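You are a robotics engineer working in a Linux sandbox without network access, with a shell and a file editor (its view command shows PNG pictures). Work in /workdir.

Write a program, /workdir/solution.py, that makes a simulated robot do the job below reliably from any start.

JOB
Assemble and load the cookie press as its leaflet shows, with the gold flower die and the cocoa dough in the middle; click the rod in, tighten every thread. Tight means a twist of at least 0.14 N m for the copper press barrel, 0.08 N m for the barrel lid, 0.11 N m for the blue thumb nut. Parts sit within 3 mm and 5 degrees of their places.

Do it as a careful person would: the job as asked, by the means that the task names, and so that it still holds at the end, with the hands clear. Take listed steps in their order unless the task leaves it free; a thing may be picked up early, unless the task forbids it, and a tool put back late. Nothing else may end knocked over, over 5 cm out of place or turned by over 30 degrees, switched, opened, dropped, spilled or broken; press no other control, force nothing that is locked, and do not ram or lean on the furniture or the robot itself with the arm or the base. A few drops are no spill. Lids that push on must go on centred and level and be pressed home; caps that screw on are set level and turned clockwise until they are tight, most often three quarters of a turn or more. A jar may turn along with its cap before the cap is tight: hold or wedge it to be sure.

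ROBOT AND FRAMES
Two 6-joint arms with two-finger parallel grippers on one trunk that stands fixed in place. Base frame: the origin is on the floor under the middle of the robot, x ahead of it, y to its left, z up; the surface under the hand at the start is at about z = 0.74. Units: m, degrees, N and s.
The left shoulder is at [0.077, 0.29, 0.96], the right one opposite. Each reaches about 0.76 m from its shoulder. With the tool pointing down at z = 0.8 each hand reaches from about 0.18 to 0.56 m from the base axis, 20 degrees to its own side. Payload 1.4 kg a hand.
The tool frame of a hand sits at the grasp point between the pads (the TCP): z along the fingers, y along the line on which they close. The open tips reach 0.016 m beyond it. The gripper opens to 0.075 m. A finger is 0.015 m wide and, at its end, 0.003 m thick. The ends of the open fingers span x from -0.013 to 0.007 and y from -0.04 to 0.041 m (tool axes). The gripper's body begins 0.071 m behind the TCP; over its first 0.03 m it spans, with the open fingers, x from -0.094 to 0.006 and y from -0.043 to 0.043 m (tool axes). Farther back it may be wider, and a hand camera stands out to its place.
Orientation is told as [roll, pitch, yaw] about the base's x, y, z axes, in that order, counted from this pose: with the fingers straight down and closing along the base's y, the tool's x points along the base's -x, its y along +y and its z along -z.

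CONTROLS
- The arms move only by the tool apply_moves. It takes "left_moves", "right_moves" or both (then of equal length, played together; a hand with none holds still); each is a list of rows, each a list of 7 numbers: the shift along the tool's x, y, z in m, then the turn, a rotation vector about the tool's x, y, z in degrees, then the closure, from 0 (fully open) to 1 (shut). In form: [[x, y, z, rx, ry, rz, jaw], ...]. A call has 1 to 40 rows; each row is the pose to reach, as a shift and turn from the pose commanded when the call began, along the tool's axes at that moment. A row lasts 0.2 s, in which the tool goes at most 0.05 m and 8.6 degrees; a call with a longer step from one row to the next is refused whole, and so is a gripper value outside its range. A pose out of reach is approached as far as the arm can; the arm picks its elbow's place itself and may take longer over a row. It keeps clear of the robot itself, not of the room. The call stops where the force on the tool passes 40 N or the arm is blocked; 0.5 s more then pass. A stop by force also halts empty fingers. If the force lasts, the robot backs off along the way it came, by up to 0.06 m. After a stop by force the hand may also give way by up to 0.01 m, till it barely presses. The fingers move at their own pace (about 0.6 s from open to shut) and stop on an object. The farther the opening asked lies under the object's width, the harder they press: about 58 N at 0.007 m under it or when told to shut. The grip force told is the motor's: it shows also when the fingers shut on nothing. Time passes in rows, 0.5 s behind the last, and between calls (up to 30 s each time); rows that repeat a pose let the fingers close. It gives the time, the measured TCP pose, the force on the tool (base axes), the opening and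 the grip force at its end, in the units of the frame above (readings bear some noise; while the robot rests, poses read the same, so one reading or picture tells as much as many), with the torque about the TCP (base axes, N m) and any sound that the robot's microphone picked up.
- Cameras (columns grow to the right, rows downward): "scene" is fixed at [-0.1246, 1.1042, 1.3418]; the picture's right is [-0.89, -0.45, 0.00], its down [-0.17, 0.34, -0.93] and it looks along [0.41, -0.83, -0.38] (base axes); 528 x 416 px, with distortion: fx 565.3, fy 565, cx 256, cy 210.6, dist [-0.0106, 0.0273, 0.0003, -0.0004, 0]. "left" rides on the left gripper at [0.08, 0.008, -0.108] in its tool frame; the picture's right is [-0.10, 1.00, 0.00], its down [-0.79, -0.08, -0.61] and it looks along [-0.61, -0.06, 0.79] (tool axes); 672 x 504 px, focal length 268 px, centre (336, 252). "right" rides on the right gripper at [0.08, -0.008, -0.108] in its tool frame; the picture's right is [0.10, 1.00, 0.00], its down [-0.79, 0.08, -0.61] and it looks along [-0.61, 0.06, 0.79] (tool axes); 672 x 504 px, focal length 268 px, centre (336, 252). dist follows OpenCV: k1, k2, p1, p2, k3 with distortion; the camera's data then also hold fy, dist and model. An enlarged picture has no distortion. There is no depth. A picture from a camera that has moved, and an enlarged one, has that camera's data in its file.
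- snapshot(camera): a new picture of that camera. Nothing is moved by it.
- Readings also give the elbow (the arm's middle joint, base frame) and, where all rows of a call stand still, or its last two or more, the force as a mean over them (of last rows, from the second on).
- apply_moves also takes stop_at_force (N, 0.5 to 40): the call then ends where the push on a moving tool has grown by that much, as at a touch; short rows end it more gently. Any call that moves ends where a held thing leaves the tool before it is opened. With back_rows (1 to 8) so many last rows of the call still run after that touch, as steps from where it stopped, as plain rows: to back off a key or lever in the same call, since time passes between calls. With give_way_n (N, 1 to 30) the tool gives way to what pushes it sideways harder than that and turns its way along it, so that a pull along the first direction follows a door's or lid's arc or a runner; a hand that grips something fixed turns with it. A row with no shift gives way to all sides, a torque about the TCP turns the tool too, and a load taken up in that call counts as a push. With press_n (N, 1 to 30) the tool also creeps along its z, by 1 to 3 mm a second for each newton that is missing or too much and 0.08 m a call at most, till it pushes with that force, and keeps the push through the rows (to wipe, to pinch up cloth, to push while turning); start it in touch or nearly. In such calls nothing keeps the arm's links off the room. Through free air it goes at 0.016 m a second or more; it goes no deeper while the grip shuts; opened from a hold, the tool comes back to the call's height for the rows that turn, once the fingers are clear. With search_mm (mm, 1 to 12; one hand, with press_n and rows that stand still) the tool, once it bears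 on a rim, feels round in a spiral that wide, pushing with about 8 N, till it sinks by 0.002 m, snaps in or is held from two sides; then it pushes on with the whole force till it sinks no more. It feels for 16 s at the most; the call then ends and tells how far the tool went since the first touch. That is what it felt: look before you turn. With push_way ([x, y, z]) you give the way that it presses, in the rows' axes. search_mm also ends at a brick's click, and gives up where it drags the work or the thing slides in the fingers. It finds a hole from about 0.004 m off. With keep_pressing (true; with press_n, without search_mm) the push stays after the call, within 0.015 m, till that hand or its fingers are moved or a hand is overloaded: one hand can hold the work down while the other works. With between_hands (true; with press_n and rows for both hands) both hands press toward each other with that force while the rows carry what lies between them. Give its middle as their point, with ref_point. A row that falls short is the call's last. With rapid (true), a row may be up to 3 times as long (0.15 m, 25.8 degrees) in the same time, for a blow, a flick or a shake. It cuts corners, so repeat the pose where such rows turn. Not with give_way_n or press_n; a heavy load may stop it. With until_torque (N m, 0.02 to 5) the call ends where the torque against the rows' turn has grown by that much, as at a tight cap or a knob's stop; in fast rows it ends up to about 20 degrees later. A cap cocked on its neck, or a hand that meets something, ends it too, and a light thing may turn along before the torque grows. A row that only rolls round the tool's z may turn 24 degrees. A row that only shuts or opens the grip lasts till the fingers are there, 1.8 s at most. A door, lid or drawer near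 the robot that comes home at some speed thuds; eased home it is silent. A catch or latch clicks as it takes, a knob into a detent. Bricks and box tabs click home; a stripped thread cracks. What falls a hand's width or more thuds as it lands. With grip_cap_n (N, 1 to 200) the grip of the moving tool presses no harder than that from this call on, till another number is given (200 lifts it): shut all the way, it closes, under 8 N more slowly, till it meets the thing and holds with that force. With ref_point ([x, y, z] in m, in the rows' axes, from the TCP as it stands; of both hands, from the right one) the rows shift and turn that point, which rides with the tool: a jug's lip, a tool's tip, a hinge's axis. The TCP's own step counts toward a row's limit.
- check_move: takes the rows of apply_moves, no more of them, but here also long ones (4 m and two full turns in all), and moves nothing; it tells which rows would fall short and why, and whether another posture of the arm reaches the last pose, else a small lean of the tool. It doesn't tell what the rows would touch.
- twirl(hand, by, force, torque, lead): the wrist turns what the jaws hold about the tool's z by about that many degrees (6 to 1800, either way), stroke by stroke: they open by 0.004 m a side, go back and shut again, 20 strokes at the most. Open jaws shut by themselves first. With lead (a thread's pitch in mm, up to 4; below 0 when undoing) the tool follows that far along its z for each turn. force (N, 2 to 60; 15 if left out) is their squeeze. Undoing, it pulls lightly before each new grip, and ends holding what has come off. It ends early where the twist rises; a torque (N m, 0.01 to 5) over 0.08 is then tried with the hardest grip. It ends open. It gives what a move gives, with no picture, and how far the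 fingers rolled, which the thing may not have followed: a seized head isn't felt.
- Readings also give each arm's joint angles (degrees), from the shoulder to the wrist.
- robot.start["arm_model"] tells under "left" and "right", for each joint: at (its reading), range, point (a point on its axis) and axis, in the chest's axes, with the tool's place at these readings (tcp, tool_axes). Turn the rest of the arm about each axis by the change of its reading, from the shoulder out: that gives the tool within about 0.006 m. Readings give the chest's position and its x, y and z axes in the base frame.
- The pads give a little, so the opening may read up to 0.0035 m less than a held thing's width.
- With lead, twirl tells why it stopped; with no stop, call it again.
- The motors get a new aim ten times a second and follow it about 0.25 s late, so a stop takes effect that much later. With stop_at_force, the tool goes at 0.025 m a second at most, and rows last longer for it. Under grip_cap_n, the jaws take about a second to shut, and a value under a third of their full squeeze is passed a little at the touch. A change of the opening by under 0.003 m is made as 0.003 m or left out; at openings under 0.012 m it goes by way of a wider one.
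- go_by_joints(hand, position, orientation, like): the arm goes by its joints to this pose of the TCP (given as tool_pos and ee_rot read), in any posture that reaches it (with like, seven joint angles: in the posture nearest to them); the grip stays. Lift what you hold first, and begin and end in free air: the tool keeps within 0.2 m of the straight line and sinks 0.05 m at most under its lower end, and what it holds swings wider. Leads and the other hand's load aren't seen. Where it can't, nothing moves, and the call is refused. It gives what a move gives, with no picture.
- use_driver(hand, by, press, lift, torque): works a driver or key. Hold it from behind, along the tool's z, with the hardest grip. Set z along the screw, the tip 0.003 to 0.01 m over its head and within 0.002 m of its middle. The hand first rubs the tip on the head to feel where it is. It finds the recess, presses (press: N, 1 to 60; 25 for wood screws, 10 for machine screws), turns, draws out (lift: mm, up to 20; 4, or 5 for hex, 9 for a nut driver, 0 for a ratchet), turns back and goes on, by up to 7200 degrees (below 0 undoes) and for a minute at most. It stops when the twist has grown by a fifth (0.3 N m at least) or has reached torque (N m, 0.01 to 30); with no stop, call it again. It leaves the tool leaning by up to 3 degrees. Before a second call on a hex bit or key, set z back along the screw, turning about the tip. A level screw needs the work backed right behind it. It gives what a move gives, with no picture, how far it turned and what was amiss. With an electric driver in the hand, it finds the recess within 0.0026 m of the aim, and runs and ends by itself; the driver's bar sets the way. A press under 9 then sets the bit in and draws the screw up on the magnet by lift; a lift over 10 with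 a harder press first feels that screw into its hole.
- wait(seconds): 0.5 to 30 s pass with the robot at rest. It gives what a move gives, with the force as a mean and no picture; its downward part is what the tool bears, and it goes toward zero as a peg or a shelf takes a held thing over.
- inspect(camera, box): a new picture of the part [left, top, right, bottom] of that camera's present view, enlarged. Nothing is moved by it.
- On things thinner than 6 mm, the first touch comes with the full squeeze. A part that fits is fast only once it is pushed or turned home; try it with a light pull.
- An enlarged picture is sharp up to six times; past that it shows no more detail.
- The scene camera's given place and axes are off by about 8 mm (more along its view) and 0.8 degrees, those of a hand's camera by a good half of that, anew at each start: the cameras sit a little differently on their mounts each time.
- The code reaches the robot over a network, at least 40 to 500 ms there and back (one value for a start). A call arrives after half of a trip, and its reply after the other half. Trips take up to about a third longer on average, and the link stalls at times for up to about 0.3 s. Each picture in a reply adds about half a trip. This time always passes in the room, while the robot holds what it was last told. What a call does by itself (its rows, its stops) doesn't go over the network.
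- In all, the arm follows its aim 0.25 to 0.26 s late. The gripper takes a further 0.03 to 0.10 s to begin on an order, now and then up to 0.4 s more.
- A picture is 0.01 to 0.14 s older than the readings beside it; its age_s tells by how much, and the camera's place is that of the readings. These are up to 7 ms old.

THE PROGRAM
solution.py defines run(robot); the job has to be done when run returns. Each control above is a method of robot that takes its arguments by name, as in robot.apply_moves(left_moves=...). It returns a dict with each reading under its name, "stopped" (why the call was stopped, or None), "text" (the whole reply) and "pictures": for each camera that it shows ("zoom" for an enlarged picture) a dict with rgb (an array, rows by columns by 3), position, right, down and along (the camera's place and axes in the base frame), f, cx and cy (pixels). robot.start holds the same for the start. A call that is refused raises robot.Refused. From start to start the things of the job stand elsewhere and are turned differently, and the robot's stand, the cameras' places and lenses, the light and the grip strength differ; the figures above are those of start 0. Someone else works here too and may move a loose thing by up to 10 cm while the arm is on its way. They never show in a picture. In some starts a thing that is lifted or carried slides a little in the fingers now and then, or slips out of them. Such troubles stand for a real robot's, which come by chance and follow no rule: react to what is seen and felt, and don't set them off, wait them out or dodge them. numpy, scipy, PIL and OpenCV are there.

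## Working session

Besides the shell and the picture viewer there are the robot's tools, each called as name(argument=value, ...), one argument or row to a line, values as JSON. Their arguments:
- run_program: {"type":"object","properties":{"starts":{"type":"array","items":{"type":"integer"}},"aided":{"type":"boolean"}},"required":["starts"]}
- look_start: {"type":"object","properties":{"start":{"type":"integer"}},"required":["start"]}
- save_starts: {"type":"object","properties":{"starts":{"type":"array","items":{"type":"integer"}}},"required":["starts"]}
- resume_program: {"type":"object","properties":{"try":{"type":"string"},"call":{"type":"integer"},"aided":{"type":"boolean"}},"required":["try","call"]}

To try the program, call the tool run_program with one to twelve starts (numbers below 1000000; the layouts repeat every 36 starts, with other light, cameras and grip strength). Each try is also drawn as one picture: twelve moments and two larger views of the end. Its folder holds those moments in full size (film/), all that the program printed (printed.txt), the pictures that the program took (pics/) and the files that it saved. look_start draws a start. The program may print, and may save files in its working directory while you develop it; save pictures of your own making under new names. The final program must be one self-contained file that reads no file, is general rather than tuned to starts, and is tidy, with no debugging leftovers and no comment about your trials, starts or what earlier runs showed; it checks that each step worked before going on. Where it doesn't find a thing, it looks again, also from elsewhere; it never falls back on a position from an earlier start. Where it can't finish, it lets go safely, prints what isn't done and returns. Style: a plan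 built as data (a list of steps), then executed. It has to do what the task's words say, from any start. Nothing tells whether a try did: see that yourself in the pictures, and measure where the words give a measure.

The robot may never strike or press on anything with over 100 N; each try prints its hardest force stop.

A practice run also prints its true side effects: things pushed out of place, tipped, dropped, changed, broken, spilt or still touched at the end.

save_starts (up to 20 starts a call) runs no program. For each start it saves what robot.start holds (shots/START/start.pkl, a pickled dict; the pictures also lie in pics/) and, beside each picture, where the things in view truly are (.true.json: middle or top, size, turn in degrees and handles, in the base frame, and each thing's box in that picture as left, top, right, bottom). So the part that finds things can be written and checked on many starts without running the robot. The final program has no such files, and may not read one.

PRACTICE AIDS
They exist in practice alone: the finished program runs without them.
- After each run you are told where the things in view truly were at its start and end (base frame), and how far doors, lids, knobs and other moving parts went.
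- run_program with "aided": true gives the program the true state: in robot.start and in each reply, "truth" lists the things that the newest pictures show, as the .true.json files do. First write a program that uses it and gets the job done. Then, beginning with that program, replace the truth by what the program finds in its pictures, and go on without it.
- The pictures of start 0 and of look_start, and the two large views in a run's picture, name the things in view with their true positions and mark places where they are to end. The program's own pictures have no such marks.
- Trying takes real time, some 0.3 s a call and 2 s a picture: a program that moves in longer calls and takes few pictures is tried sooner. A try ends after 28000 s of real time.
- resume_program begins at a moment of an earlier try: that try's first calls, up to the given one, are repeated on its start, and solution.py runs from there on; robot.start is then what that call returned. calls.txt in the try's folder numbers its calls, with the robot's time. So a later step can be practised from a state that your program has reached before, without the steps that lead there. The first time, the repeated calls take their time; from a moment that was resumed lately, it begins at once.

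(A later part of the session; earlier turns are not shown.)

```bash
cd /workdir && wc -l src/*.py && cat src/job.py
```

```text
   285 src/arm.py
   263 src/edges.py
   159 src/eyes.py
   163 src/geom.py
   179 src/hands.py
   377 src/job.py
    89 src/parts.py
   183 src/planner.py
    32 src/shapes.py
    98 src/sight.py
   205 src/world.py
  2033 total


PLAN = [
    ("survey", "table"),
    ("stand", "foot"),
    ("insert", "die"),
    ("insert", "barrel"),
    ("screw", "barrel"),
    ("insert", "honey"),
    ("insert", "cocoa"),
    ("insert", "honey"),
    ("insert", "piston"),
    ("insert", "rod"),
    ("click", "rod"),
    ("insert", "lid"),
    ("screw", "lid"),
    ("insert", "handle"),
    ("insert", "nut"),
    ("screw", "nut"),
    ("leave", "press"),
]
ATTEMPTS = 6
DOUGH_BED, DOUGH_STEP = 0.02, 0.0294
PALM_POINT = np.array([-0.044, 0, -0.071])
SECOND_TRIES = np.array([(0, 0), (1, 0), (-1, 0), (0, 0), (0.5, 1), (-0.5, -1)]) * 0.0013


class Job:
    """The steps of the plan. Each can be begun again after trouble."""

    def __init__(self, robot):
        self.world = World(robot)
        self.eyes, self.planner, self.hands = Eyes(self.world), Planner(self.world), Hands(self.world)
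        self.worker = self.foot = None

    def do(self, action, name):
        trouble = None
        for _ in range(ATTEMPTS):
            try:
                if trouble:
                    self.recover(trouble)
                return getattr(self, action)(name)
            except (Trouble, self.world.robot.Refused) as error:
                print(f"{action} {name}: {error}")
                trouble = error
        raise trouble

    def loose(self, name):
        """The part of that name that is still to be put into the press."""
        things = [thing for thing in self.world.things if thing.name == name and thing not in self.world.pressed]
        return max(things, key=lambda thing: (thing.grip is not None, self.world.on_press(thing.middle())))

    def survey(self, _):
        pictures = []
        for arm in self.world.arms:
            if arm.mount is arm.told_mount and not arm.find_mount(arm.adopt(self.world.robot.start["pictures"][arm.side])):
                arm.find_mount(arm.picture())
        for arm in self.world.arms[::-1]:
            pictures += self.eyes.look_round(arm, SURVEY[arm.side])
        missing = self.eyes.take_stock(pictures)
        if missing:
            for arm in self.world.arms[::-1]:
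                pictures += self.eyes.look_round(arm, np.array(SURVEY[arm.side]) + [10, -3, 6, -6, 0, -20])
            missing = self.eyes.take_stock(pictures)
        if missing:
            raise Trouble("not found: " + ", ".join(missing))

    def carrier(self, thing):
        return next((arm for arm in self.world.arms if arm.held is thing), None)

    def put_aside(self, thing, move):
        if not np.isfinite(move.cost):
            raise Trouble(f"neither hand can get at the {thing.name}")
        self.hands.take(thing, move)
        self.hands.set_down(move.arm, move.end)

    def stand(self, name):
        """Put the foot where one hand can work from above and the other reach in from the side."""
        world, planner = self.world, self.planner
        self.foot, world.pressed = world.named(name), []
        self.worker, in_the_way = planner.choose_site()
        for thing in in_the_way:
            anywhere = [(np.zeros(len(PARTS[thing.name].grasps)), PARTS[thing.name].grasps)] * 2
            self.put_aside(thing, planner.detour(thing, self.worker, anywhere))
        if np.linalg.norm((self.foot.T[:3, 3] - planner.site)[:2]) > 0.012:
            ends = planner.each_arm(planner.handling, self.foot, pose(planner.site))
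            move = planner.best_move(self.foot, planner.each_arm(planner.handling, self.foot, self.foot.T), ends)
            if not np.isfinite(move.cost):
                self.put_aside(self.foot, planner.detour(self.foot, self.worker, ends))
                move = planner.best_move(self.foot, planner.each_arm(planner.handling, self.foot, self.foot.T), ends)
            self.put_aside(self.foot, move)
        world.pressed = [self.foot]

    def entries(self, thing):
        """Poses in which a part can go into the press; the handle has to fit the square, and leave the rod free to be held."""
        entry = pose(apply(self.foot.T, PARTS[thing.name].entry * UP))
        if thing.name != "handle":
            return entry @ TURNS
        ends = spun(entry, azimuth(self.world.named("rod").T[:3, 0]) + np.arange(0, 360, 90))
        costs = []
        for end in ends[:2]:
            self.world.things.append(Thing("handle", shifted(end, (PARTS["handle"].rest - PARTS["handle"].entry) * UP)))
            costs.append(self.planner.hold(self.worker, self.foot.T[:3, 3], self.world.pressed + [thing])[0])
            self.world.things.pop()
        return ends[np.tile(np.array(costs) <= min(costs) + 2, 2)]

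    def fetch(self, thing):
        """Take a part in a grasp in which it can go into the press, by way of a free spot if that is easier."""
        planner = self.planner
        ends = planner.each_arm(planner.fitting, thing, self.entries(thing))
        for last in (False, True):
            move = planner.best_move(thing, planner.each_arm(planner.handling, thing, thing.T), ends)
            aside = Move(np.inf) if last or move.cost < 7 or thing.name == "rod" else planner.detour(thing, self.worker, ends)
            if np.isfinite(move.cost) and move.cost <= aside.cost:
                return self.hands.take(thing, move)
            self.put_aside(thing, aside)

    def line_up(self, arm, thing):
        """Look at the press past the held part. Gives the part's poses at its entry and where it is let go."""
        world, hands, part = self.world, self.hands, PARTS[thing.name]
        ends = self.entries(thing)
        over = max(world.top() - ends[0, 2, 3], 0) + 0.008
        tools = ends @ inv(thing.grip)
        costs = self.planner.awkwardness(arm, tools, over, arm.width, [thing] + world.pressed)
        views = np.array([[shifted(tool, over * UP + part.view[0] * np.cross(tool[:3, 1], UP) + side * part.view[1] * tool[:3, 1])
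                           for side in (1, -1)] for tool in tools])
        costs = costs[:, None] + 0.3 * self.planner.awkwardness(arm, views, 0, arm.width, [thing] + world.pressed)
        if not np.isfinite(costs.min()):
            raise Trouble(f"the {thing.name} cannot be put in as it is held")
        best = np.unravel_index(costs.argmin(), costs.shape)
        hands.approach(arm, views[best], 0)
        hands.feel(arm)
        hands.spot(arm, self.foot, least=0.3)
        axes, target = ends[best[0], :3, :3], self.foot
        if thing.name in ("rod", "lid", "handle", "nut"):
            target = world.named("piston" if thing.name == "rod" else "rod")
            hands.spot(arm, target, np.array([0.0015, 0.0015, 0.001, 0.015, 0.015, 0.3]), 0.25)
        if thing.name == "handle":
            self.read_square(arm, target)
            axes = rot(UP * wrap(angle_about(UP, axes[:, 0], target.T[:3, 0]), math.pi / 2)) @ axes
        level = apply(inv(target.T), self.foot.T[:3, 3])[2]
        entry = pose(apply(target.T, (level + max(part.entry, 0.21 * (thing.name == "lid"))) * UP), axes)
        entry[2, 3] = self.foot.T[2, 3] + part.entry
        base = self.foot if thing.name == "lid" else target
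        end = pose([*apply(base.T, (part.release[0] + (base is target) * level) * UP)[:2], self.foot.T[2, 3] + part.release[0]], axes)
        arm.slide(shifted(entry, over * UP) @ inv(thing.grip), speed=0.012)
        return entry, end

    def read_square(self, arm, rod):
        """Measure how the square on the rod is turned."""
        square, body = Thing("square", rod.T, [SQUARE]), rod.body
        rod.body = [solid for solid in body if solid[0] is not SQUARE]
        picture = self.hands.close_up(arm, square, 0.012)
        fits = [self.world.find(picture, square, [0.0003] * 3 + [0.002, 0.002, 0.2], guess=T, count=1) for T in spun(rod.T, range(0, 90, 15))]
        rod.body = body
        fit = max(filter(None, fits), key=lambda fit: fit.support, default=None)
        if fit:
            rod.T = pose(rod.T[:3, 3], fit.T[:3, :3])

    def insert(self, name):
        """Put a part into the press."""
        world, hands, part = self.world, self.hands, PARTS[name]
        thing = self.loose(name)
        if not self.carrier(thing):
            if world.on_press(thing.middle()) and self.in_place(thing):
                return
            self.fetch(thing)
        arm = self.carrier(thing)
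        for shift in SECOND_TRIES:
            entry, end = self.line_up(arm, thing)
            shift = shift[0] * np.cross(arm.tool[:3, 1], UP) + shift[1] * arm.tool[:3, 1]
            hands.bring(arm, shifted(entry, shift + 0.003 * UP))
            hands.feel(arm)
            hands.bring(arm, shifted(entry, shift), 0.0006)
            reached = hands.lower(arm, shifted(entry, shift), shifted(end, shift), 0.002 if part.entry > 0.21 or name == "rod" else 0.003)
            if reached - self.foot.T[2, 3] < part.release[1]:
                break
            hands.rise(arm, world.top() + 0.008 - reached)
        else:
            raise Trouble(f"the {name} does not go in")
        hands.let_go(arm, 0.03 if name == "piston" else min(part.opening + 0.006, 0.075))
        thing.T = pose([*end[:2, 3], self.foot.T[2, 3] + self.rest_height(thing)], end[:3, :3])
        lowest = apply(arm.tool, [0, 0, 0.016])[2]
        hands.rise(arm, max(world.top(), thing.corners()[:, 2].max()) + 0.012 - lowest)
        if not self.in_place(thing, arm):
            raise Lost(thing, "in its place")

    def rest_height(self, thing):
        return PARTS[thing.name].rest or DOUGH_BED + DOUGH_STEP * sum(PARTS[other.name].force is None for other in self.world.pressed)

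    def peer(self, aside, turn):
        """Bring the working hand's camera over the press, at a distance from its axis."""
        arm, axis = self.worker, self.foot.T[:3, 3] * [1, 1, 0]
        yaws = azimuth(axis - arm.base) + turn + np.arange(-30, 31, 15)
        tools = np.array([pose(axis + (0.08 - aside) * heading(yaw) + (self.world.top() + 0.035) * UP, hand_axes(yaw, -lean))
                          for yaw in yaws for lean in (0, 15, 30)])
        costs = self.planner.awkwardness(arm, tools, 0, 0.075)
        if np.isfinite(costs.min()):
            self.hands.approach(arm, tools[costs.argmin()], 0, 0.075)
        return arm

    def in_place(self, thing, arm=None):
        """Look, if need be from several sides, whether a part lies where it should in the press; if so it belongs to it from now on."""
        world, brittle, before = self.world, PARTS[thing.name].force is None, thing.T
        world.pressed.append(thing)
        height = self.rest_height(thing) - DOUGH_STEP * brittle
        thing.T = upright(before, apply(self.foot.T, height * UP))
        views = [(0.012, 0), (0.012, 60), (0.012, -60)] if brittle else [(0.07, 0), (0.07, 70), (0.05, -70)]
        for view in ([None] if arm and not brittle else []) + views:
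            eye = self.peer(*view) if view else arm
            try:
                self.hands.spot(eye, self.foot, least=0.3)
                self.hands.spot(eye, thing, PERCHED, 0.35)
            except Lost:
                continue
            at = inv(self.foot.T) @ thing.T
            if abs(at[2, 3] - height) < (0.008 if brittle else 0.003) and np.linalg.norm(at[:2, 3]) < 0.004 and tilt(at) < (9 if brittle else 4.5):
                return True
        world.pressed.remove(thing)
        return False

    def click(self, name):
        """Tap the rod home with the palm, a little harder each time; a lasting push would crush the dough."""
        rod, arm = self.world.named(name), self.worker
        tools = pose(apply(rod.T, [0, 0, 0.106])) @ TURNS @ pose(axes=FINGERS_DOWN) @ pose(-PALM_POINT)
        costs = self.planner.awkwardness(arm, tools, 0.08, 0.075, self.world.pressed)
        if not np.isfinite(costs.min()):
            raise Trouble("the hand cannot get over the rod")
        self.hands.approach(arm, tools[costs.argmin()], 0.08, 0.075)
        self.hands.spot(arm, self.foot, least=0.3)
        ready = pose(apply(rod.T, [0, 0, 0.106]), tools[costs.argmin(), :3, :3]) @ pose(-PALM_POINT)
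        arm.heard = ""
        for depth in np.arange(0.02, 0.049, 0.002):
            arm.slide(ready, within=0.0015, point=PALM_POINT)
            arm.relax()
            arm.send(np.array([arm.chain.solve(shifted(arm.chain.forward(arm.aim), -depth * UP))[0], arm.aim]))
            if "snap" in arm.heard or "click" in arm.heard:
                rod.T = shifted(rod.T, -0.002 * UP)
                return self.hands.rise(arm, 0.08)
        raise Trouble("the rod did not click")

    def hold_rod(self):
        """Take hold of the rod under the handle with the other hand, so that it cannot turn with the nut."""
        world, hands, rod = self.world, self.hands, self.world.named("rod")
        holder = world.other(self.worker)
        cost, tool = self.planner.hold(self.worker, self.foot.T[:3, 3], [self.foot, rod, world.named("piston")])
        if not np.isfinite(cost):
            raise Trouble("the other hand cannot reach the rod")
        hands.approach(holder, tool @ pose([0, 0, -0.06]), 0, PARTS["rod"].opening)
        for back, spread in ((0.025, 1.3 * ON_TABLE), (0, NEARBY)):
            hands.spot(holder, self.foot, spread, 0.3)
            goal = pose(apply(self.foot.T, 0.16 * UP), tool[:3, :3]) @ pose([0, 0, -0.006 - back])
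            holder.slide(goal, within=0.001 + back / 10, point=PAD)
        holder.anchored = True
        hands.shut(holder, rod, FULL_GRIP)
        return holder.q

    def release_rod(self):
        holder = self.world.other(self.worker)
        if holder.anchored:
            holder.set_jaw(PARTS["rod"].opening)
            holder.slide(holder.tool @ pose([0, 0, -0.06]))
            holder.anchored = False

    def screw(self, name):
        """Run a part down its thread stroke by stroke and tighten it, pushing so that the foot cannot turn along."""
        world, hands, arm = self.world, self.hands, self.worker
        thing, part, thread = world.named(name), PARTS[name], THREADS[name]
        other = self.hold_rod() if name == "nut" else None
        yaws = self.planner.sweep(arm, thing, thing.T[:3, 3], other)
        if len(yaws) < 8:
            raise Trouble(f"there is no room to turn the {name}")
        grasp = spun(np.eye(4), yaws[:1])[0] @ top_grasps(part.tip, [0])[0]
        hands.approach(arm, pose(thing.T[:3, 3]) @ grasp, world.top() + 0.01 - thing.T[2, 3] - part.tip, part.opening)
        hands.spot(arm, self.foot, least=0.3)
        arm.slide(pose(thing.T[:3, 3]) @ grasp)
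        sweep, stiff, tight = yaws[0] - yaws[-1], False, False
        while not tight:
            left = 360 * thread.turns - 40 - thing.screwed
            if left < -400:
                raise Trouble(f"the {name} does not get tight")
            if left > 20 and not stiff:
                stroke = min(left, sweep)
                grip = hands.turn_to(arm, thing, yaws[0] - (sweep - stroke) / 2)
                angles = np.linspace(0, stroke, int(stroke / (45 if thread.push else 110)) + 2)[1:]
                stiff = hands.twist(arm, thing, grip, angles, thread.push, 0.6 * thread.twist) is not None
            else:
                stroke = min(70, sweep)
                grip = hands.turn_to(arm, thing, yaws[0] - (sweep - stroke) / 2)
                twist = hands.twist(arm, thing, grip, np.arange(5, stroke + 1, 5), 1.3 * thread.push, thread.twist)
                stiff, tight = False, twist is not None and twist > thread.twist
            arm.set_jaw(part.opening)
        hands.rise(arm, world.top() + 0.012 - apply(arm.tool, [0, 0, 0.016])[2])
        self.release_rod()
        self.check_seat(thing)

    def check_seat(self, thing):
        """A part that got tight has to be at the end of its thread; the barrel and the lid are then one with the foot."""
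        seat = THREADS[thing.name].seat
        for view in (None, (0.07, 0), (0.07, 70)):
            arm = self.peer(*view) if view else self.worker
            self.hands.spot(arm, self.foot, least=0.3)
            thing.T = self.foot.T @ pose(seat * UP)
            self.hands.spot(arm, thing, PERCHED, 0.3)
            if abs((inv(self.foot.T) @ thing.T)[2, 3] - seat) < 0.002:
                break
        else:
            raise Trouble(f"the {thing.name} is not screwed home")
        if thing.name != "nut":
            self.foot.body.append((thing.body[0][0], pose(seat * UP)))
            self.world.things.remove(thing)
            self.world.pressed.remove(thing)

    def leave(self, _):
        for arm in self.world.arms:
            self.world.park(arm)

    def recover(self, trouble):
        """Get the hands clear, put down what cannot be used as it is held, and look for what is lost."""
        world, hands = self.world, self.hands
        lost = trouble.thing if isinstance(trouble, Lost) else None
        for arm in sorted(world.arms, key=lambda arm: arm.anchored):
            if arm.anchored:
                self.release_rod()
                continue
            if arm.held and (arm.held is lost or arm.squeeze < 0.5 or abs(arm.width + 0.0015 - PARTS[arm.held.name].width) > 0.006):
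                lost = arm.held
                hands.let_go(arm, PARTS[lost.name].opening)
            elif not arm.held and arm.jaw > 0.99:
                arm.set_jaw(min(arm.width + 0.016, 0.075))
            low = min(apply(arm.tool, [0, 0, 0.016])[2], arm.held.corners(world.pose_of(arm.held))[:, 2].min() if arm.held else 9)
            near = world.pressed and np.linalg.norm((arm.tool - self.foot.T)[:2, 3]) < 0.07
            if low < (world.top() + 0.008 if near else TABLE + 0.05):
                hands.rise(arm, (world.top() + 0.012 if near else TABLE + 0.055) - low)
        if lost:
            self.find_again(lost)
        for arm in world.arms:
            if arm.held and not lost and arm.held.name != "rod":
                self.put_back(arm)

    def put_back(self, arm):
        thing = arm.held
        lies = np.array([T @ turn for T in self.planner.lies(thing, self.worker) for turn in TURNS])
        costs = self.planner.awkwardness(arm, lies @ inv(thing.grip), PARTS[thing.name].rise, opening_for(thing)) if len(lies) else [np.inf]
        if np.isfinite(min(costs)):
            self.hands.set_down(arm, lies[np.argmin(costs)])

    def find_again(self, thing):
        world = self.world
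        if thing in world.pressed:
            self.eyes.look_for(self.foot)
        elif thing.name == "rod":
            holder = world.named("rod holder")
            if self.eyes.look_for(holder):
                thing.T = shifted(holder.T, 0.008 * UP)
        elif not self.eyes.look_for(thing) and not world.on_press(thing.middle()):
            raise Lost(thing, "to be seen anywhere")

    def give_up(self):
        """Leave nothing in the hands, and the hands clear."""
        for step in (lambda: self.recover(Trouble()), lambda: self.leave(None)):
            try:
                step()
            except (Trouble, self.world.robot.Refused) as error:
                print(f"while letting go: {error}")


def run(robot):
    job = Job(robot)
    for count, (action, name) in enumerate(PLAN):
        try:
            job.do(action, name)
        except (Trouble, robot.Refused):
            job.give_up()
            print("Not done: " + ", ".join(" ".join(step) for step in PLAN[count:]))
            return
    print("The cookie press is assembled and loaded.")
```

```bash
cd /workdir && cat src/arm.py src/parts.py
```

```text
TABLE = 0.74
FINGER = np.array([(6.5, 0, 15.7), (-4.6, 0, 15.8), (-16.9, 0, 2.2), (-34.6, 0, -24.9), (6.45, 2.5, 15.25), (7.6, 6.6, -13.2),
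                   (9.3, 20, -49.7), (6.1, 1.7, 15.8), (7, 0, -50), (-50, 0, -50), (-4.6, 2.5, 15.3), (-45, 18, -50)])
PALM = Block([(x, y, z) for x in (-94, 9) for y in (-50, 50) for z in (-62, -125)])
FINGER_BALLS = np.array([(5, 1.5, 14.5, 1.5), (-3, 1.5, 14.5, 1.5), (4.5, 2, 7, 2.5), (-9, 2, 7, 2), (4, 2.5, -2, 3),
                         (-17, 2, -2, 2.5), (4, 3.5, -15, 4), (-12, 3.5, -15, 4), (-27, 3, -15, 4), (1, 7, -32, 7),
                         (-22, 7, -32, 7), (-44, 5, -32, 6), (-3, 11, -52, 11), (-35, 11, -52, 11), (-62, 8, -48, 9),
                         (-92, 8, -58, 9)]) / 1000
HAND_BALLS = np.array([(x, y, -86, 15) for x in (-9, -44, -79) for y in (-28, 0, 28)]
                      + [(-44, 0, -122, 32), (-44, 0, -160, 34), (15, 0, -118, 14), (50, 0, -122, 14),
                         (88, 0, -121, 24)]) / 1000
FRICTION = np.radians([0.2, 0.8, 0.5, 0.2, 0.22, 0.22])
SCATTER = np.radians([0.06, 0.17, 0.3, 0.13, 0.05, 0.1])
STIFFNESS = np.array([80, 80, 80, 10, 10, 10])
FULL_GRIP = 200


class Trouble(Exception):
    """A step did not go as it should."""


class Lost(Trouble):
    """A thing is not where it should be."""

    def __init__(self, thing, where):
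        super().__init__(f"the {thing.name} is not {where}")
        self.thing = thing


class Lines(Block):
    """Edges that hide nothing."""

    def hides(self, points, eye):
        return np.zeros(len(points), bool)


class Arm:
    """One arm with its camera. Joint angles q and poses are true ones: the readings plus the offsets found."""

    def __init__(self, robot, side):
        start = robot.start
        self.robot, self.side = robot, side
        self.sign = 1 if side == "left" else -1
        self.chain = self.told = Chain(start["arm_model"][side], pose(start["chest position"], np.array(start["chest axes"]).T))
        self.base = self.chain.points[0] * [1, 1, 0]
        self.offsets, self.errors, self.heard = np.zeros(6), np.zeros(14), ""
        self.note(start)
        along, right = unit([-0.6095, -0.06 * self.sign, 0.7905]), unit([-0.098 * self.sign, 0.9952, 0])
        self.told_mount = camera_pose({"position": [0.0798, 0.008 * self.sign, -0.1077], "right": right,
                                       "down": np.cross(along, right), "along": along})
        self.mount = self.seen_mount = self.told_mount
        self.aim, self.adrift = self.reading, False
        self.friction, self.sag, self.way = FRICTION.copy(), np.zeros(6), np.zeros(6)
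        self.doubt = np.array([np.diag([0.004, 0.25 * friction]) ** 2 for friction in FRICTION])
        self.jaw, self.held, self.strained, self.anchored = 0.0, None, False, False
        self.fingers = [Block(FINGER * [1, s, 1]) for s in (-1, 1)]

    def note(self, reply):
        told = {key[len(self.side) + 1:]: value for key, value in reply.items() if key.startswith(self.side + "_")}
        self.reading = self.told.solve(pose(told["tool_pos"], hand_axes(*told["ee_rot"][::-1])))[0]
        self.width, self.squeeze = told["width"], told["grasp_force"]
        self.force, self.torque = np.array(told.get("mean force", told["ft_force"])), np.array(told["torque"])
        self.stopped = reply["stopped"]
        self.heard += " ".join(line for line in reply["text"].splitlines() if "heard" in line)

    @property
    def q(self):
        return self.reading + self.offsets

    @property
    def tool(self):
        return self.chain.forward(self.q)

    def hand_solids(self):
        tool = self.tool
        return [(finger, tool @ pose([0, s * self.width / 2, 0])) for finger, s in zip(self.fingers, (-1, 1))] + [(PALM, tool)]

    def balls(self, q, width=None):
        """Centres [..., n, 3] and radii of balls that cover the hand, wrist and arm."""
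        links = self.chain.links(q)
        tool = links[..., 5, :, :] @ self.chain.tool
        half = np.array([0, (max(self.width, 0.0751 * (1 - self.jaw)) if width is None else width) / 2, 0, 0])
        hand = np.vstack([FINGER_BALLS + half, (FINGER_BALLS + half) * [1, -1, 1, 1], HAND_BALLS])
        centres = [np.einsum("...ij,nj->...ni", tool[..., :3, :3], hand[:, :3]) + tool[..., None, :3, 3]]
        p = self.chain.points
        on_links = [(1, p[1:2] + np.outer([0.5, 0.75, 1], p[2] - p[1])), (2, p[2:3] + np.outer([0.25, 0.5, 0.75, 1], p[3] - p[2])),
                    (3, np.array([p[4] + 0.02 * unit(p[4] - self.chain.wrist)]))]
        for link, points in on_links:
            T = links[..., link, :, :]
            centres.append(np.einsum("...ij,nj->...ni", T[..., :3, :3], points) + T[..., None, :3, 3])
        return np.concatenate(centres, -2), np.r_[hand[:, 3], np.full(8, 0.042)]

    def send(self, aims, **options):
        """Play commanded joint angles as rows."""
        tools = self.chain.forward(np.vstack([self.aim, aims]))
        counts = [int(max(np.divide(gap(a, b), (0.048, 8.4))) / (3 if options.get("rapid") else 1)) + 1 for a, b in zip(tools, tools[1:])]
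        aims = np.vstack([np.linspace(a, b, n + 1)[1:] for a, b, n in zip(np.vstack([self.aim, aims]), aims, counts)])
        for first in range(0, len(aims), 40):
            part = aims[first:first + 40]
            steps = inv(self.chain.forward(self.aim)) @ self.chain.forward(part)
            rows = np.c_[steps[:, :3, 3], np.degrees(rotvec(steps[:, :3, :3])), np.full(len(part), self.jaw)]
            self.note(self.robot.apply_moves(**{self.side + "_moves": rows.tolist()}, **options))
            self.aim = part[-1]
            if self.stopped or "press_n" in options or "give_way_n" in options:
                self.lose_aim()
                break

    def lose_aim(self):
        self.aim, self.adrift, self.way = self.reading + self.sag, True, np.zeros(6)
        self.doubt[:, 0, 0] += 1e-4

    def regain_aim(self):
        if self.adrift:
            T = self.told.forward(self.reading)
            self.note(self.robot.go_by_joints(hand=self.side, position=T[:3, 3].tolist(), orientation=rpy(T[:3, :3]).tolist()))
            self.aim, self.adrift, self.sag, self.way = self.told.solve(T)[0], False, np.zeros(6), np.zeros(6)

    def follow(self, path, speed, steady=False, learn=True, push=0.0, **options):
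        """Move along joint angles at a speed in m a row, leading each joint by its friction and by a downward push in N."""
        path = np.vstack([self.q, path])
        tools = self.chain.forward(path)
        shift = np.linalg.norm(np.diff(tools[:, :3, 3], axis=0), axis=1)
        turn = np.linalg.norm(rotvec(np.swapaxes(tools[:-1, :3, :3], 1, 2) @ tools[1:, :3, :3]), axis=1)
        turn = np.maximum(turn, np.abs(np.diff(path, axis=0)).max(1))
        rows = np.r_[0, np.cumsum(np.maximum(shift / speed, turn / min(0.4 if options.get("rapid") else 0.14 if steady else 0.1, 5 * speed)) + 1e-9)]
        count = int(rows[-1] * (1 if steady else 1.5)) + (1 if steady else 2)
        share = np.arange(count + 1) / count
        share = share if steady else share ** 2 * (3 - 2 * share)
        goals = np.stack([np.interp(share * rows[-1], rows, joint) for joint in path.T], 1)
        aims, mark, way = [], goals[0], np.zeros(6)
        for goal in goals[1:]:
            moves = np.abs(goal - mark) > 5e-4
            way, mark = np.where(moves, np.sign(goal - mark), way), np.where(moves, goal, mark)
            aims.append(goal - self.offsets + self.sag + self.friction * way + (self.bearing(goal, (0, 0, 0), push) if push else 0))
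        before, self.way, self.strained = self.reading, way, True
        self.send(np.array(aims), **options)
        self.doubt[:, 0, 0] += 1e-4 * shift.sum() + 1e-7
        if learn and not (self.stopped or options or push):
            surprise = np.clip(self.aim - self.reading - self.sag - self.friction * way, -0.02, 0.02)
            stuck = np.abs(self.reading - before) < 5e-4
            surprise = np.where(stuck, np.abs(goals[-1] - goals[0]).clip(0, 0.003) * way, surprise)
            self.learn(surprise, np.abs(mark - goals[0]) > 5e-4, 0.002 + 0.06 * speed)

    def learn(self, surprise, moved, noise):
        """A Kalman step for each joint's sag and friction, from how far it ended off its expected place."""
        effect = np.stack([moved, self.way * moved], 1)
        spread = np.einsum("jab,jb->ja", self.doubt, effect)
        gain = spread / (np.sum(spread * effect, 1) + noise ** 2)[:, None]
        self.doubt -= gain[:, :, None] * spread[:, None]
        self.sag = self.sag + gain[:, 0] * surprise
        self.friction = np.clip(self.friction + gain[:, 1] * surprise, 0.3 * FRICTION, 2.5 * FRICTION)

    def line(self, goal, start=None):
        """Joint angles along the straight way to a pose."""
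        start = self.tool if start is None else start
        shift, turn = gap(start, goal)
        count = int(max(shift / 0.004, turn / 2)) + 1
        path, room = self.chain.solve(np.array([between(start, goal, (k + 1) / count) for k in range(count)]))
        if room[-1] < -0.02:
            raise Trouble(f"the {self.side} arm cannot reach there")
        return path

    def slide(self, goal, within=None, point=(0, 0, 0), speed=0.008):
        """Go straight to a pose; with within, correct until a point of the tool is that near."""
        if gap(self.tool, goal)[0] > 0.004 or gap(self.tool, goal)[1] > 1.5:
            self.follow(self.line(goal), speed)
            self.expect_free()
        for attempt in range(8 if within else 0):
            if np.linalg.norm(self.miss(goal, point)) < within * (1 + attempt / 6):
                break
            self.nudge(goal, point)

    def miss(self, goal, point, q=None):
        """How far a point of the tool is from where it should be, with the tool's turn counted as a length."""
        tool = self.chain.forward(self.q if q is None else q)
        return np.r_[apply(goal, point) - apply(tool, point), 0.04 * rotvec(goal[:3, :3] @ tool[:3, :3].T)]

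    def nudge(self, goal, point):
        """Correct a small miss with the joints that do it with the least scatter."""
        miss = self.miss(goal, point)
        J = np.array([(miss - self.miss(goal, point, self.q + 1e-4 * joint)) / 1e-4 for joint in np.eye(6)]).T
        choices = []
        for used in np.array(list(np.ndindex((2,) * 6))[1:]):
            step = np.linalg.lstsq(J * used, miss, rcond=1e-6)[0] * used
            choices.append((np.sum((J @ step - miss) ** 2) + np.sum((J * SCATTER * used) ** 2), step))
        self.follow([self.q + min(choices, key=lambda choice: choice[0])[1]], 0.01, steady=True)
        self.expect_free()

    def bearing(self, q, point, force):
        """How far each joint has to be aimed beyond its place for a point of the tool to push down with a force."""
        heights = apply(np.eye(4), [apply(T, point) for T in self.chain.forward(np.vstack([q, q + 1e-4 * np.eye(6)]))])[:, 2]
        return -force * (heights[1:] - heights[0]) / 1e-4 / STIFFNESS

    def expect_free(self):
        if self.stopped:
            raise Trouble(f"the {self.side} arm was stopped: {self.stopped}")

    def rest(self):
        """Take a fresh reading."""
        self.note(self.robot.wait(seconds=0.5))
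        return self

    def relax(self):
        """Aim each joint at where it is, so that it rests in the middle of its friction."""
        if self.strained:
            self.way, self.strained = np.zeros(6), False
            self.send(np.array([self.reading + self.sag]))

    def open_on_the_way(self, opening):
        self.jaw = float(np.clip(1 - opening / 0.0751, 0, 1))

    def set_jaw(self, opening, force=None):
        """Open to a width, or shut (opening 0) with a force."""
        self.relax()
        self.jaw = float(np.clip(1 - opening / 0.0751, 0, 1))
        self.doubt[:, 0, 0] += 1e-5
        self.send(np.array([self.aim] * 2), **({} if force is None else {"grip_cap_n": force}))

    def pinch(self, width):
        """Hold something brittle with a few newtons, closing on it a millimetre farther at each try.

        The jaws go by whole millimetres, and squeeze hard if they end short of what was asked: so ask a little less."""
        aim = width + 0.0001
        for _ in range(3):
            self.set_jaw(width + 0.006, FULL_GRIP)
            aim = self.width - math.floor((self.width - aim + 0.001) * 1000) / 1000
            self.jaw = 1 - (aim + 0.00035) / 0.0751
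            self.send(np.array([self.aim]))
            if self.squeeze > 0.9:
                return
            aim -= 0.0005

    def picture(self, points=None):
        """A new picture, enlarged round the points if any are given; T is the camera's pose."""
        box = None
        if points is not None:
            seen = apply(inv(self.tool @ self.mount), points)
            pixels = 267.6 * seen[:, :2] / np.maximum(seen[:, 2:], 0.02) + [336, 252]
            low, high = np.clip(pixels.min(0), 0, [672, 504]), np.clip(pixels.max(0), 0, [672, 504])
            size = np.array([4, 3]) * int(np.clip(np.max((high - low) / [4, 3]) + 1, 28, 168))
            corner = np.clip((low + high - size) / 2, 0, [672, 504] - size).astype(int)
            box = [*corner.tolist(), *(corner + size).tolist()] if size[0] < 600 else None
        if box:
            data = self.robot.inspect(camera=self.side, box=box)["pictures"]["zoom"]
        else:
            data = self.robot.snapshot(camera=self.side)["pictures"][self.side]
        return self.adopt(data)

    def adopt(self, data):
        self.reading = self.told.solve(camera_pose(data) @ inv(self.told_mount))[0]
        picture = Picture(data)
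        picture.arm, picture.reading = self, self.reading
        self.place(picture)
        picture.hand = [(shape, inv(picture.T) @ T) for shape, T in self.hand_solids()]
        return picture

    def place(self, picture):
        picture.T, picture.maps = self.chain.forward(picture.reading + self.offsets) @ self.mount, {}

    def corrected(self, errors):
        """Joint offsets, kinematics and camera mount for errors of the joints (6), the stand (5) and the camera's aim (3)."""
        foot = pose(self.told.points[0])
        stand = foot @ pose(errors[6:9], rot([*errors[9:11], 0])) @ inv(foot)
        return errors[:6], self.told.moved(stand), pose(axes=rot(errors[11:])) @ self.seen_mount

    def find_mount(self, picture):
        """Place the camera on the hand by the edges of the open fingers."""
        body = []
        for s in (-1, 1):
            v = FINGER * [1, s, 1] + [0, s * self.width * 500, 0]
            lines = [(0.9 * v[a] + 0.1 * v[b], 0.1 * v[a] + 0.9 * v[b]) for a, b in ((0, 1), (1, 2), (2, 3), (4, 5), (5, 6))]
            body.append((Lines(v, lines + [(v[7] - [0, 0.4, 0], v[7] + [0, 0.4, 0])]), np.eye(4)))
        guess = inv(self.told_mount)
        fit = locate(picture, body, guess, pose(axes=guess[:3, :3]), [0.005] * 3 + [0.008] * 3)
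        if fit is None or fit.support < 0.5:
            return False
        self.mount = self.seen_mount = inv(fit.T)
        return True


def camera_pose(data):
    u, _, v = np.linalg.svd(np.array([data["right"], data["down"], data["along"]]).T)
    return pose(data["position"], u @ v)


SPINS = np.arange(0, 360, 15)
TURNS = spun(np.eye(4), SPINS)


def top_grasps(tip, leans):
    """Tool poses in an upright part's frame, with the lowest corner of the fingers at the height tip."""
    grasps = []
    for lean in leans:
        axes = hand_axes(0, -lean)
        pad = np.array([0.001 + 0.003 * math.sin(math.radians(lean)), 0, 0.012])
        grasps.append(pose([*-(axes @ pad)[:2], tip - (FINGER[:4] @ axes[2]).min() / 1000], axes))
    return np.array(grasps)


def wall_grasps(leans):
    """Tool poses across the barrel's wall, as high as its collar and the palm allow."""
    pad = spatial.ConvexHull(FINGER[:, [0, 2]] / 1000).equations
    collar = np.array([(x, 0, 0.099) for x in np.linspace(-0.011, 0.011, 5)])
    grasps = []
    for lean in leans:
        for flip in (0, math.pi):
            axes = hand_axes(0, -lean) @ rot(flip * UP)
            for height in (0.072, 0.064, 0.056, 0.048):
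                grasp = pose(height * UP - 0.001 * axes[:, 2], axes)
                beside = (apply(inv(grasp), collar)[:, [0, 2]] @ pad[:, :2].T + pad[:, 2]).max(1).min()
                if beside > 0.004 and apply(inv(grasp), BARREL.corners)[:, 2].min() > -0.06:
                    grasps.append(grasp)
                    break
    return np.array(grasps)


class Part:
    """How a part is handled. Lengths are given in mm, and heights are those of its bottom in the press.

    width, tip, force: where and how hard the fingers hold it (no force: it is brittle). lean: how far the hand may lean
    at the press. view: from how far ahead and aside the hand looks at the press. entry: where the part is lined up.
    release: between which heights it is let go. rest: where it then comes to lie."""

    def __init__(self, shapes, width, tip, force, lean=0, view=(0, 0), entry=0, release=(0, 0), rest=0, rise=30, grasps=None):
        self.shapes, self.force = shapes, force
        self.width, self.tip, self.entry, self.rest, self.rise = np.array([width, tip, entry, rest, rise]) / 1000
        self.view, self.release = np.array([view, release]) / 1000
        self.opening = min(self.width + 0.016, 0.075)
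        self.grasps = top_grasps(self.tip, (-10, 0, 10, 20, 27, 34, 40, 45, 50)) if grasps is None else grasps
        self.fit = np.degrees(np.arccos(-self.grasps[:, 2, 2])) < lean + 0.5
        self.turns, self.askew = np.array([TURNS] * len(self.grasps)), np.zeros(len(TURNS))


class Bar(Part):
    """A part that is not round. It can be taken by an end too, and swings into line when the fingers close on it askew."""

    def __init__(self, *arguments):
        super().__init__(*arguments)
        pivots = [np.eye(4)] * len(self.grasps) + [pose([-0.028, 0, 0])] * 4
        self.grasps = np.array(pivots) @ np.vstack([self.grasps, self.grasps[-4:]])
        self.fit = np.r_[self.fit, [False] * 4]
        angles = np.arange(-45, 46, 15)
        self.turns = np.array([[end @ turn @ inv(pivot) for end in spun(np.eye(4), (0, 180)) for turn in spun(pivot, angles)]
                               for pivot in pivots])
        self.askew = np.tile(np.abs(angles), 2)


class Thread:
    """A thread: its pitch and the seat of its part in mm, its turns, and the grip, push and twist that it is tightened with."""

    def __init__(self, pitch, seat, turns, force, push, twist):
        self.pitch, self.seat, self.turns, self.force, self.push, self.twist = pitch / 1000, seat / 1000, turns, force, push, twist


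PARTS = {
    "foot": Part([FOOT], 57, 19, 30),
    "die": Part([DIE], 47, 2.5, 20, 20, (0, 60), 36.5, (30.5, 35), 17),
    "barrel": Part([BARREL], 48, 103.5, FULL_GRIP, 62, (0, 75), 36.5, (25, 34), 30, 50, wall_grasps(range(30, 141, 10))),
    "honey": Part([DOUGH], 39, 16, None, 34, (0, 50), 141, (124, 131)),
    "cocoa": Part([DOUGH], 39, 16, None, 34, (0, 50), 141, (124, 131)),
    "piston": Part([PISTON], 18, 15, 25, 20, (0, 50), 141, (120, 130), 108.2),
    "rod": Part([SHAFT, SQUARE, STUD], 10, 45, FULL_GRIP, 50, (0, 15), 138, (123, 128.5), 121, 50),
    "lid": Part([LID], 56.4, 7, 30, 27, (40, 0), 204, (126, 134.5), 131),
    "handle": Bar([HANDLE], 20, 2.5, 30, 27, (0, 28), 216.5, (194, 198.5), 191),
    "nut": Part([NUT], 25.4, 5, 25, 27, (28, 0), 216.5, (206, 211.7), 209.7),
}
THREADS = {"barrel": Thread(3, 23.8, 2, 40, 12, 0.25), "lid": Thread(3, 124.5, 2, 40, 12, 0.2), "nut": Thread(1, 203.5, 6, 22, 0, 0.2)}
STANDS = {"plate": [PLATE], "rod holder": [ROD_HOLDER], "die holder": [DIE_HOLDER], "other die": [DIE], "shelf": [SHELF]}
SHAPES = {**STANDS, **{name: part.shapes for name, part in PARTS.items()}}
BEDS = {"honey": {"plate": 0.0037}, "cocoa": {"plate": 0.0037}, "die": {"die holder": 0.02}, "die holder": {"die": 0, "other die": 0},
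        "plate": {"honey": 0, "cocoa": 0}, "rod holder": {"rod": 0}}
WHOLE_PRESS = [Turned([(0, 0), (40, 0), (29, 16), (29, 147), (0, 147)], [], []), Turned([(0, 0), (12, 0), (12, 215), (0, 215)], [], [])]
```

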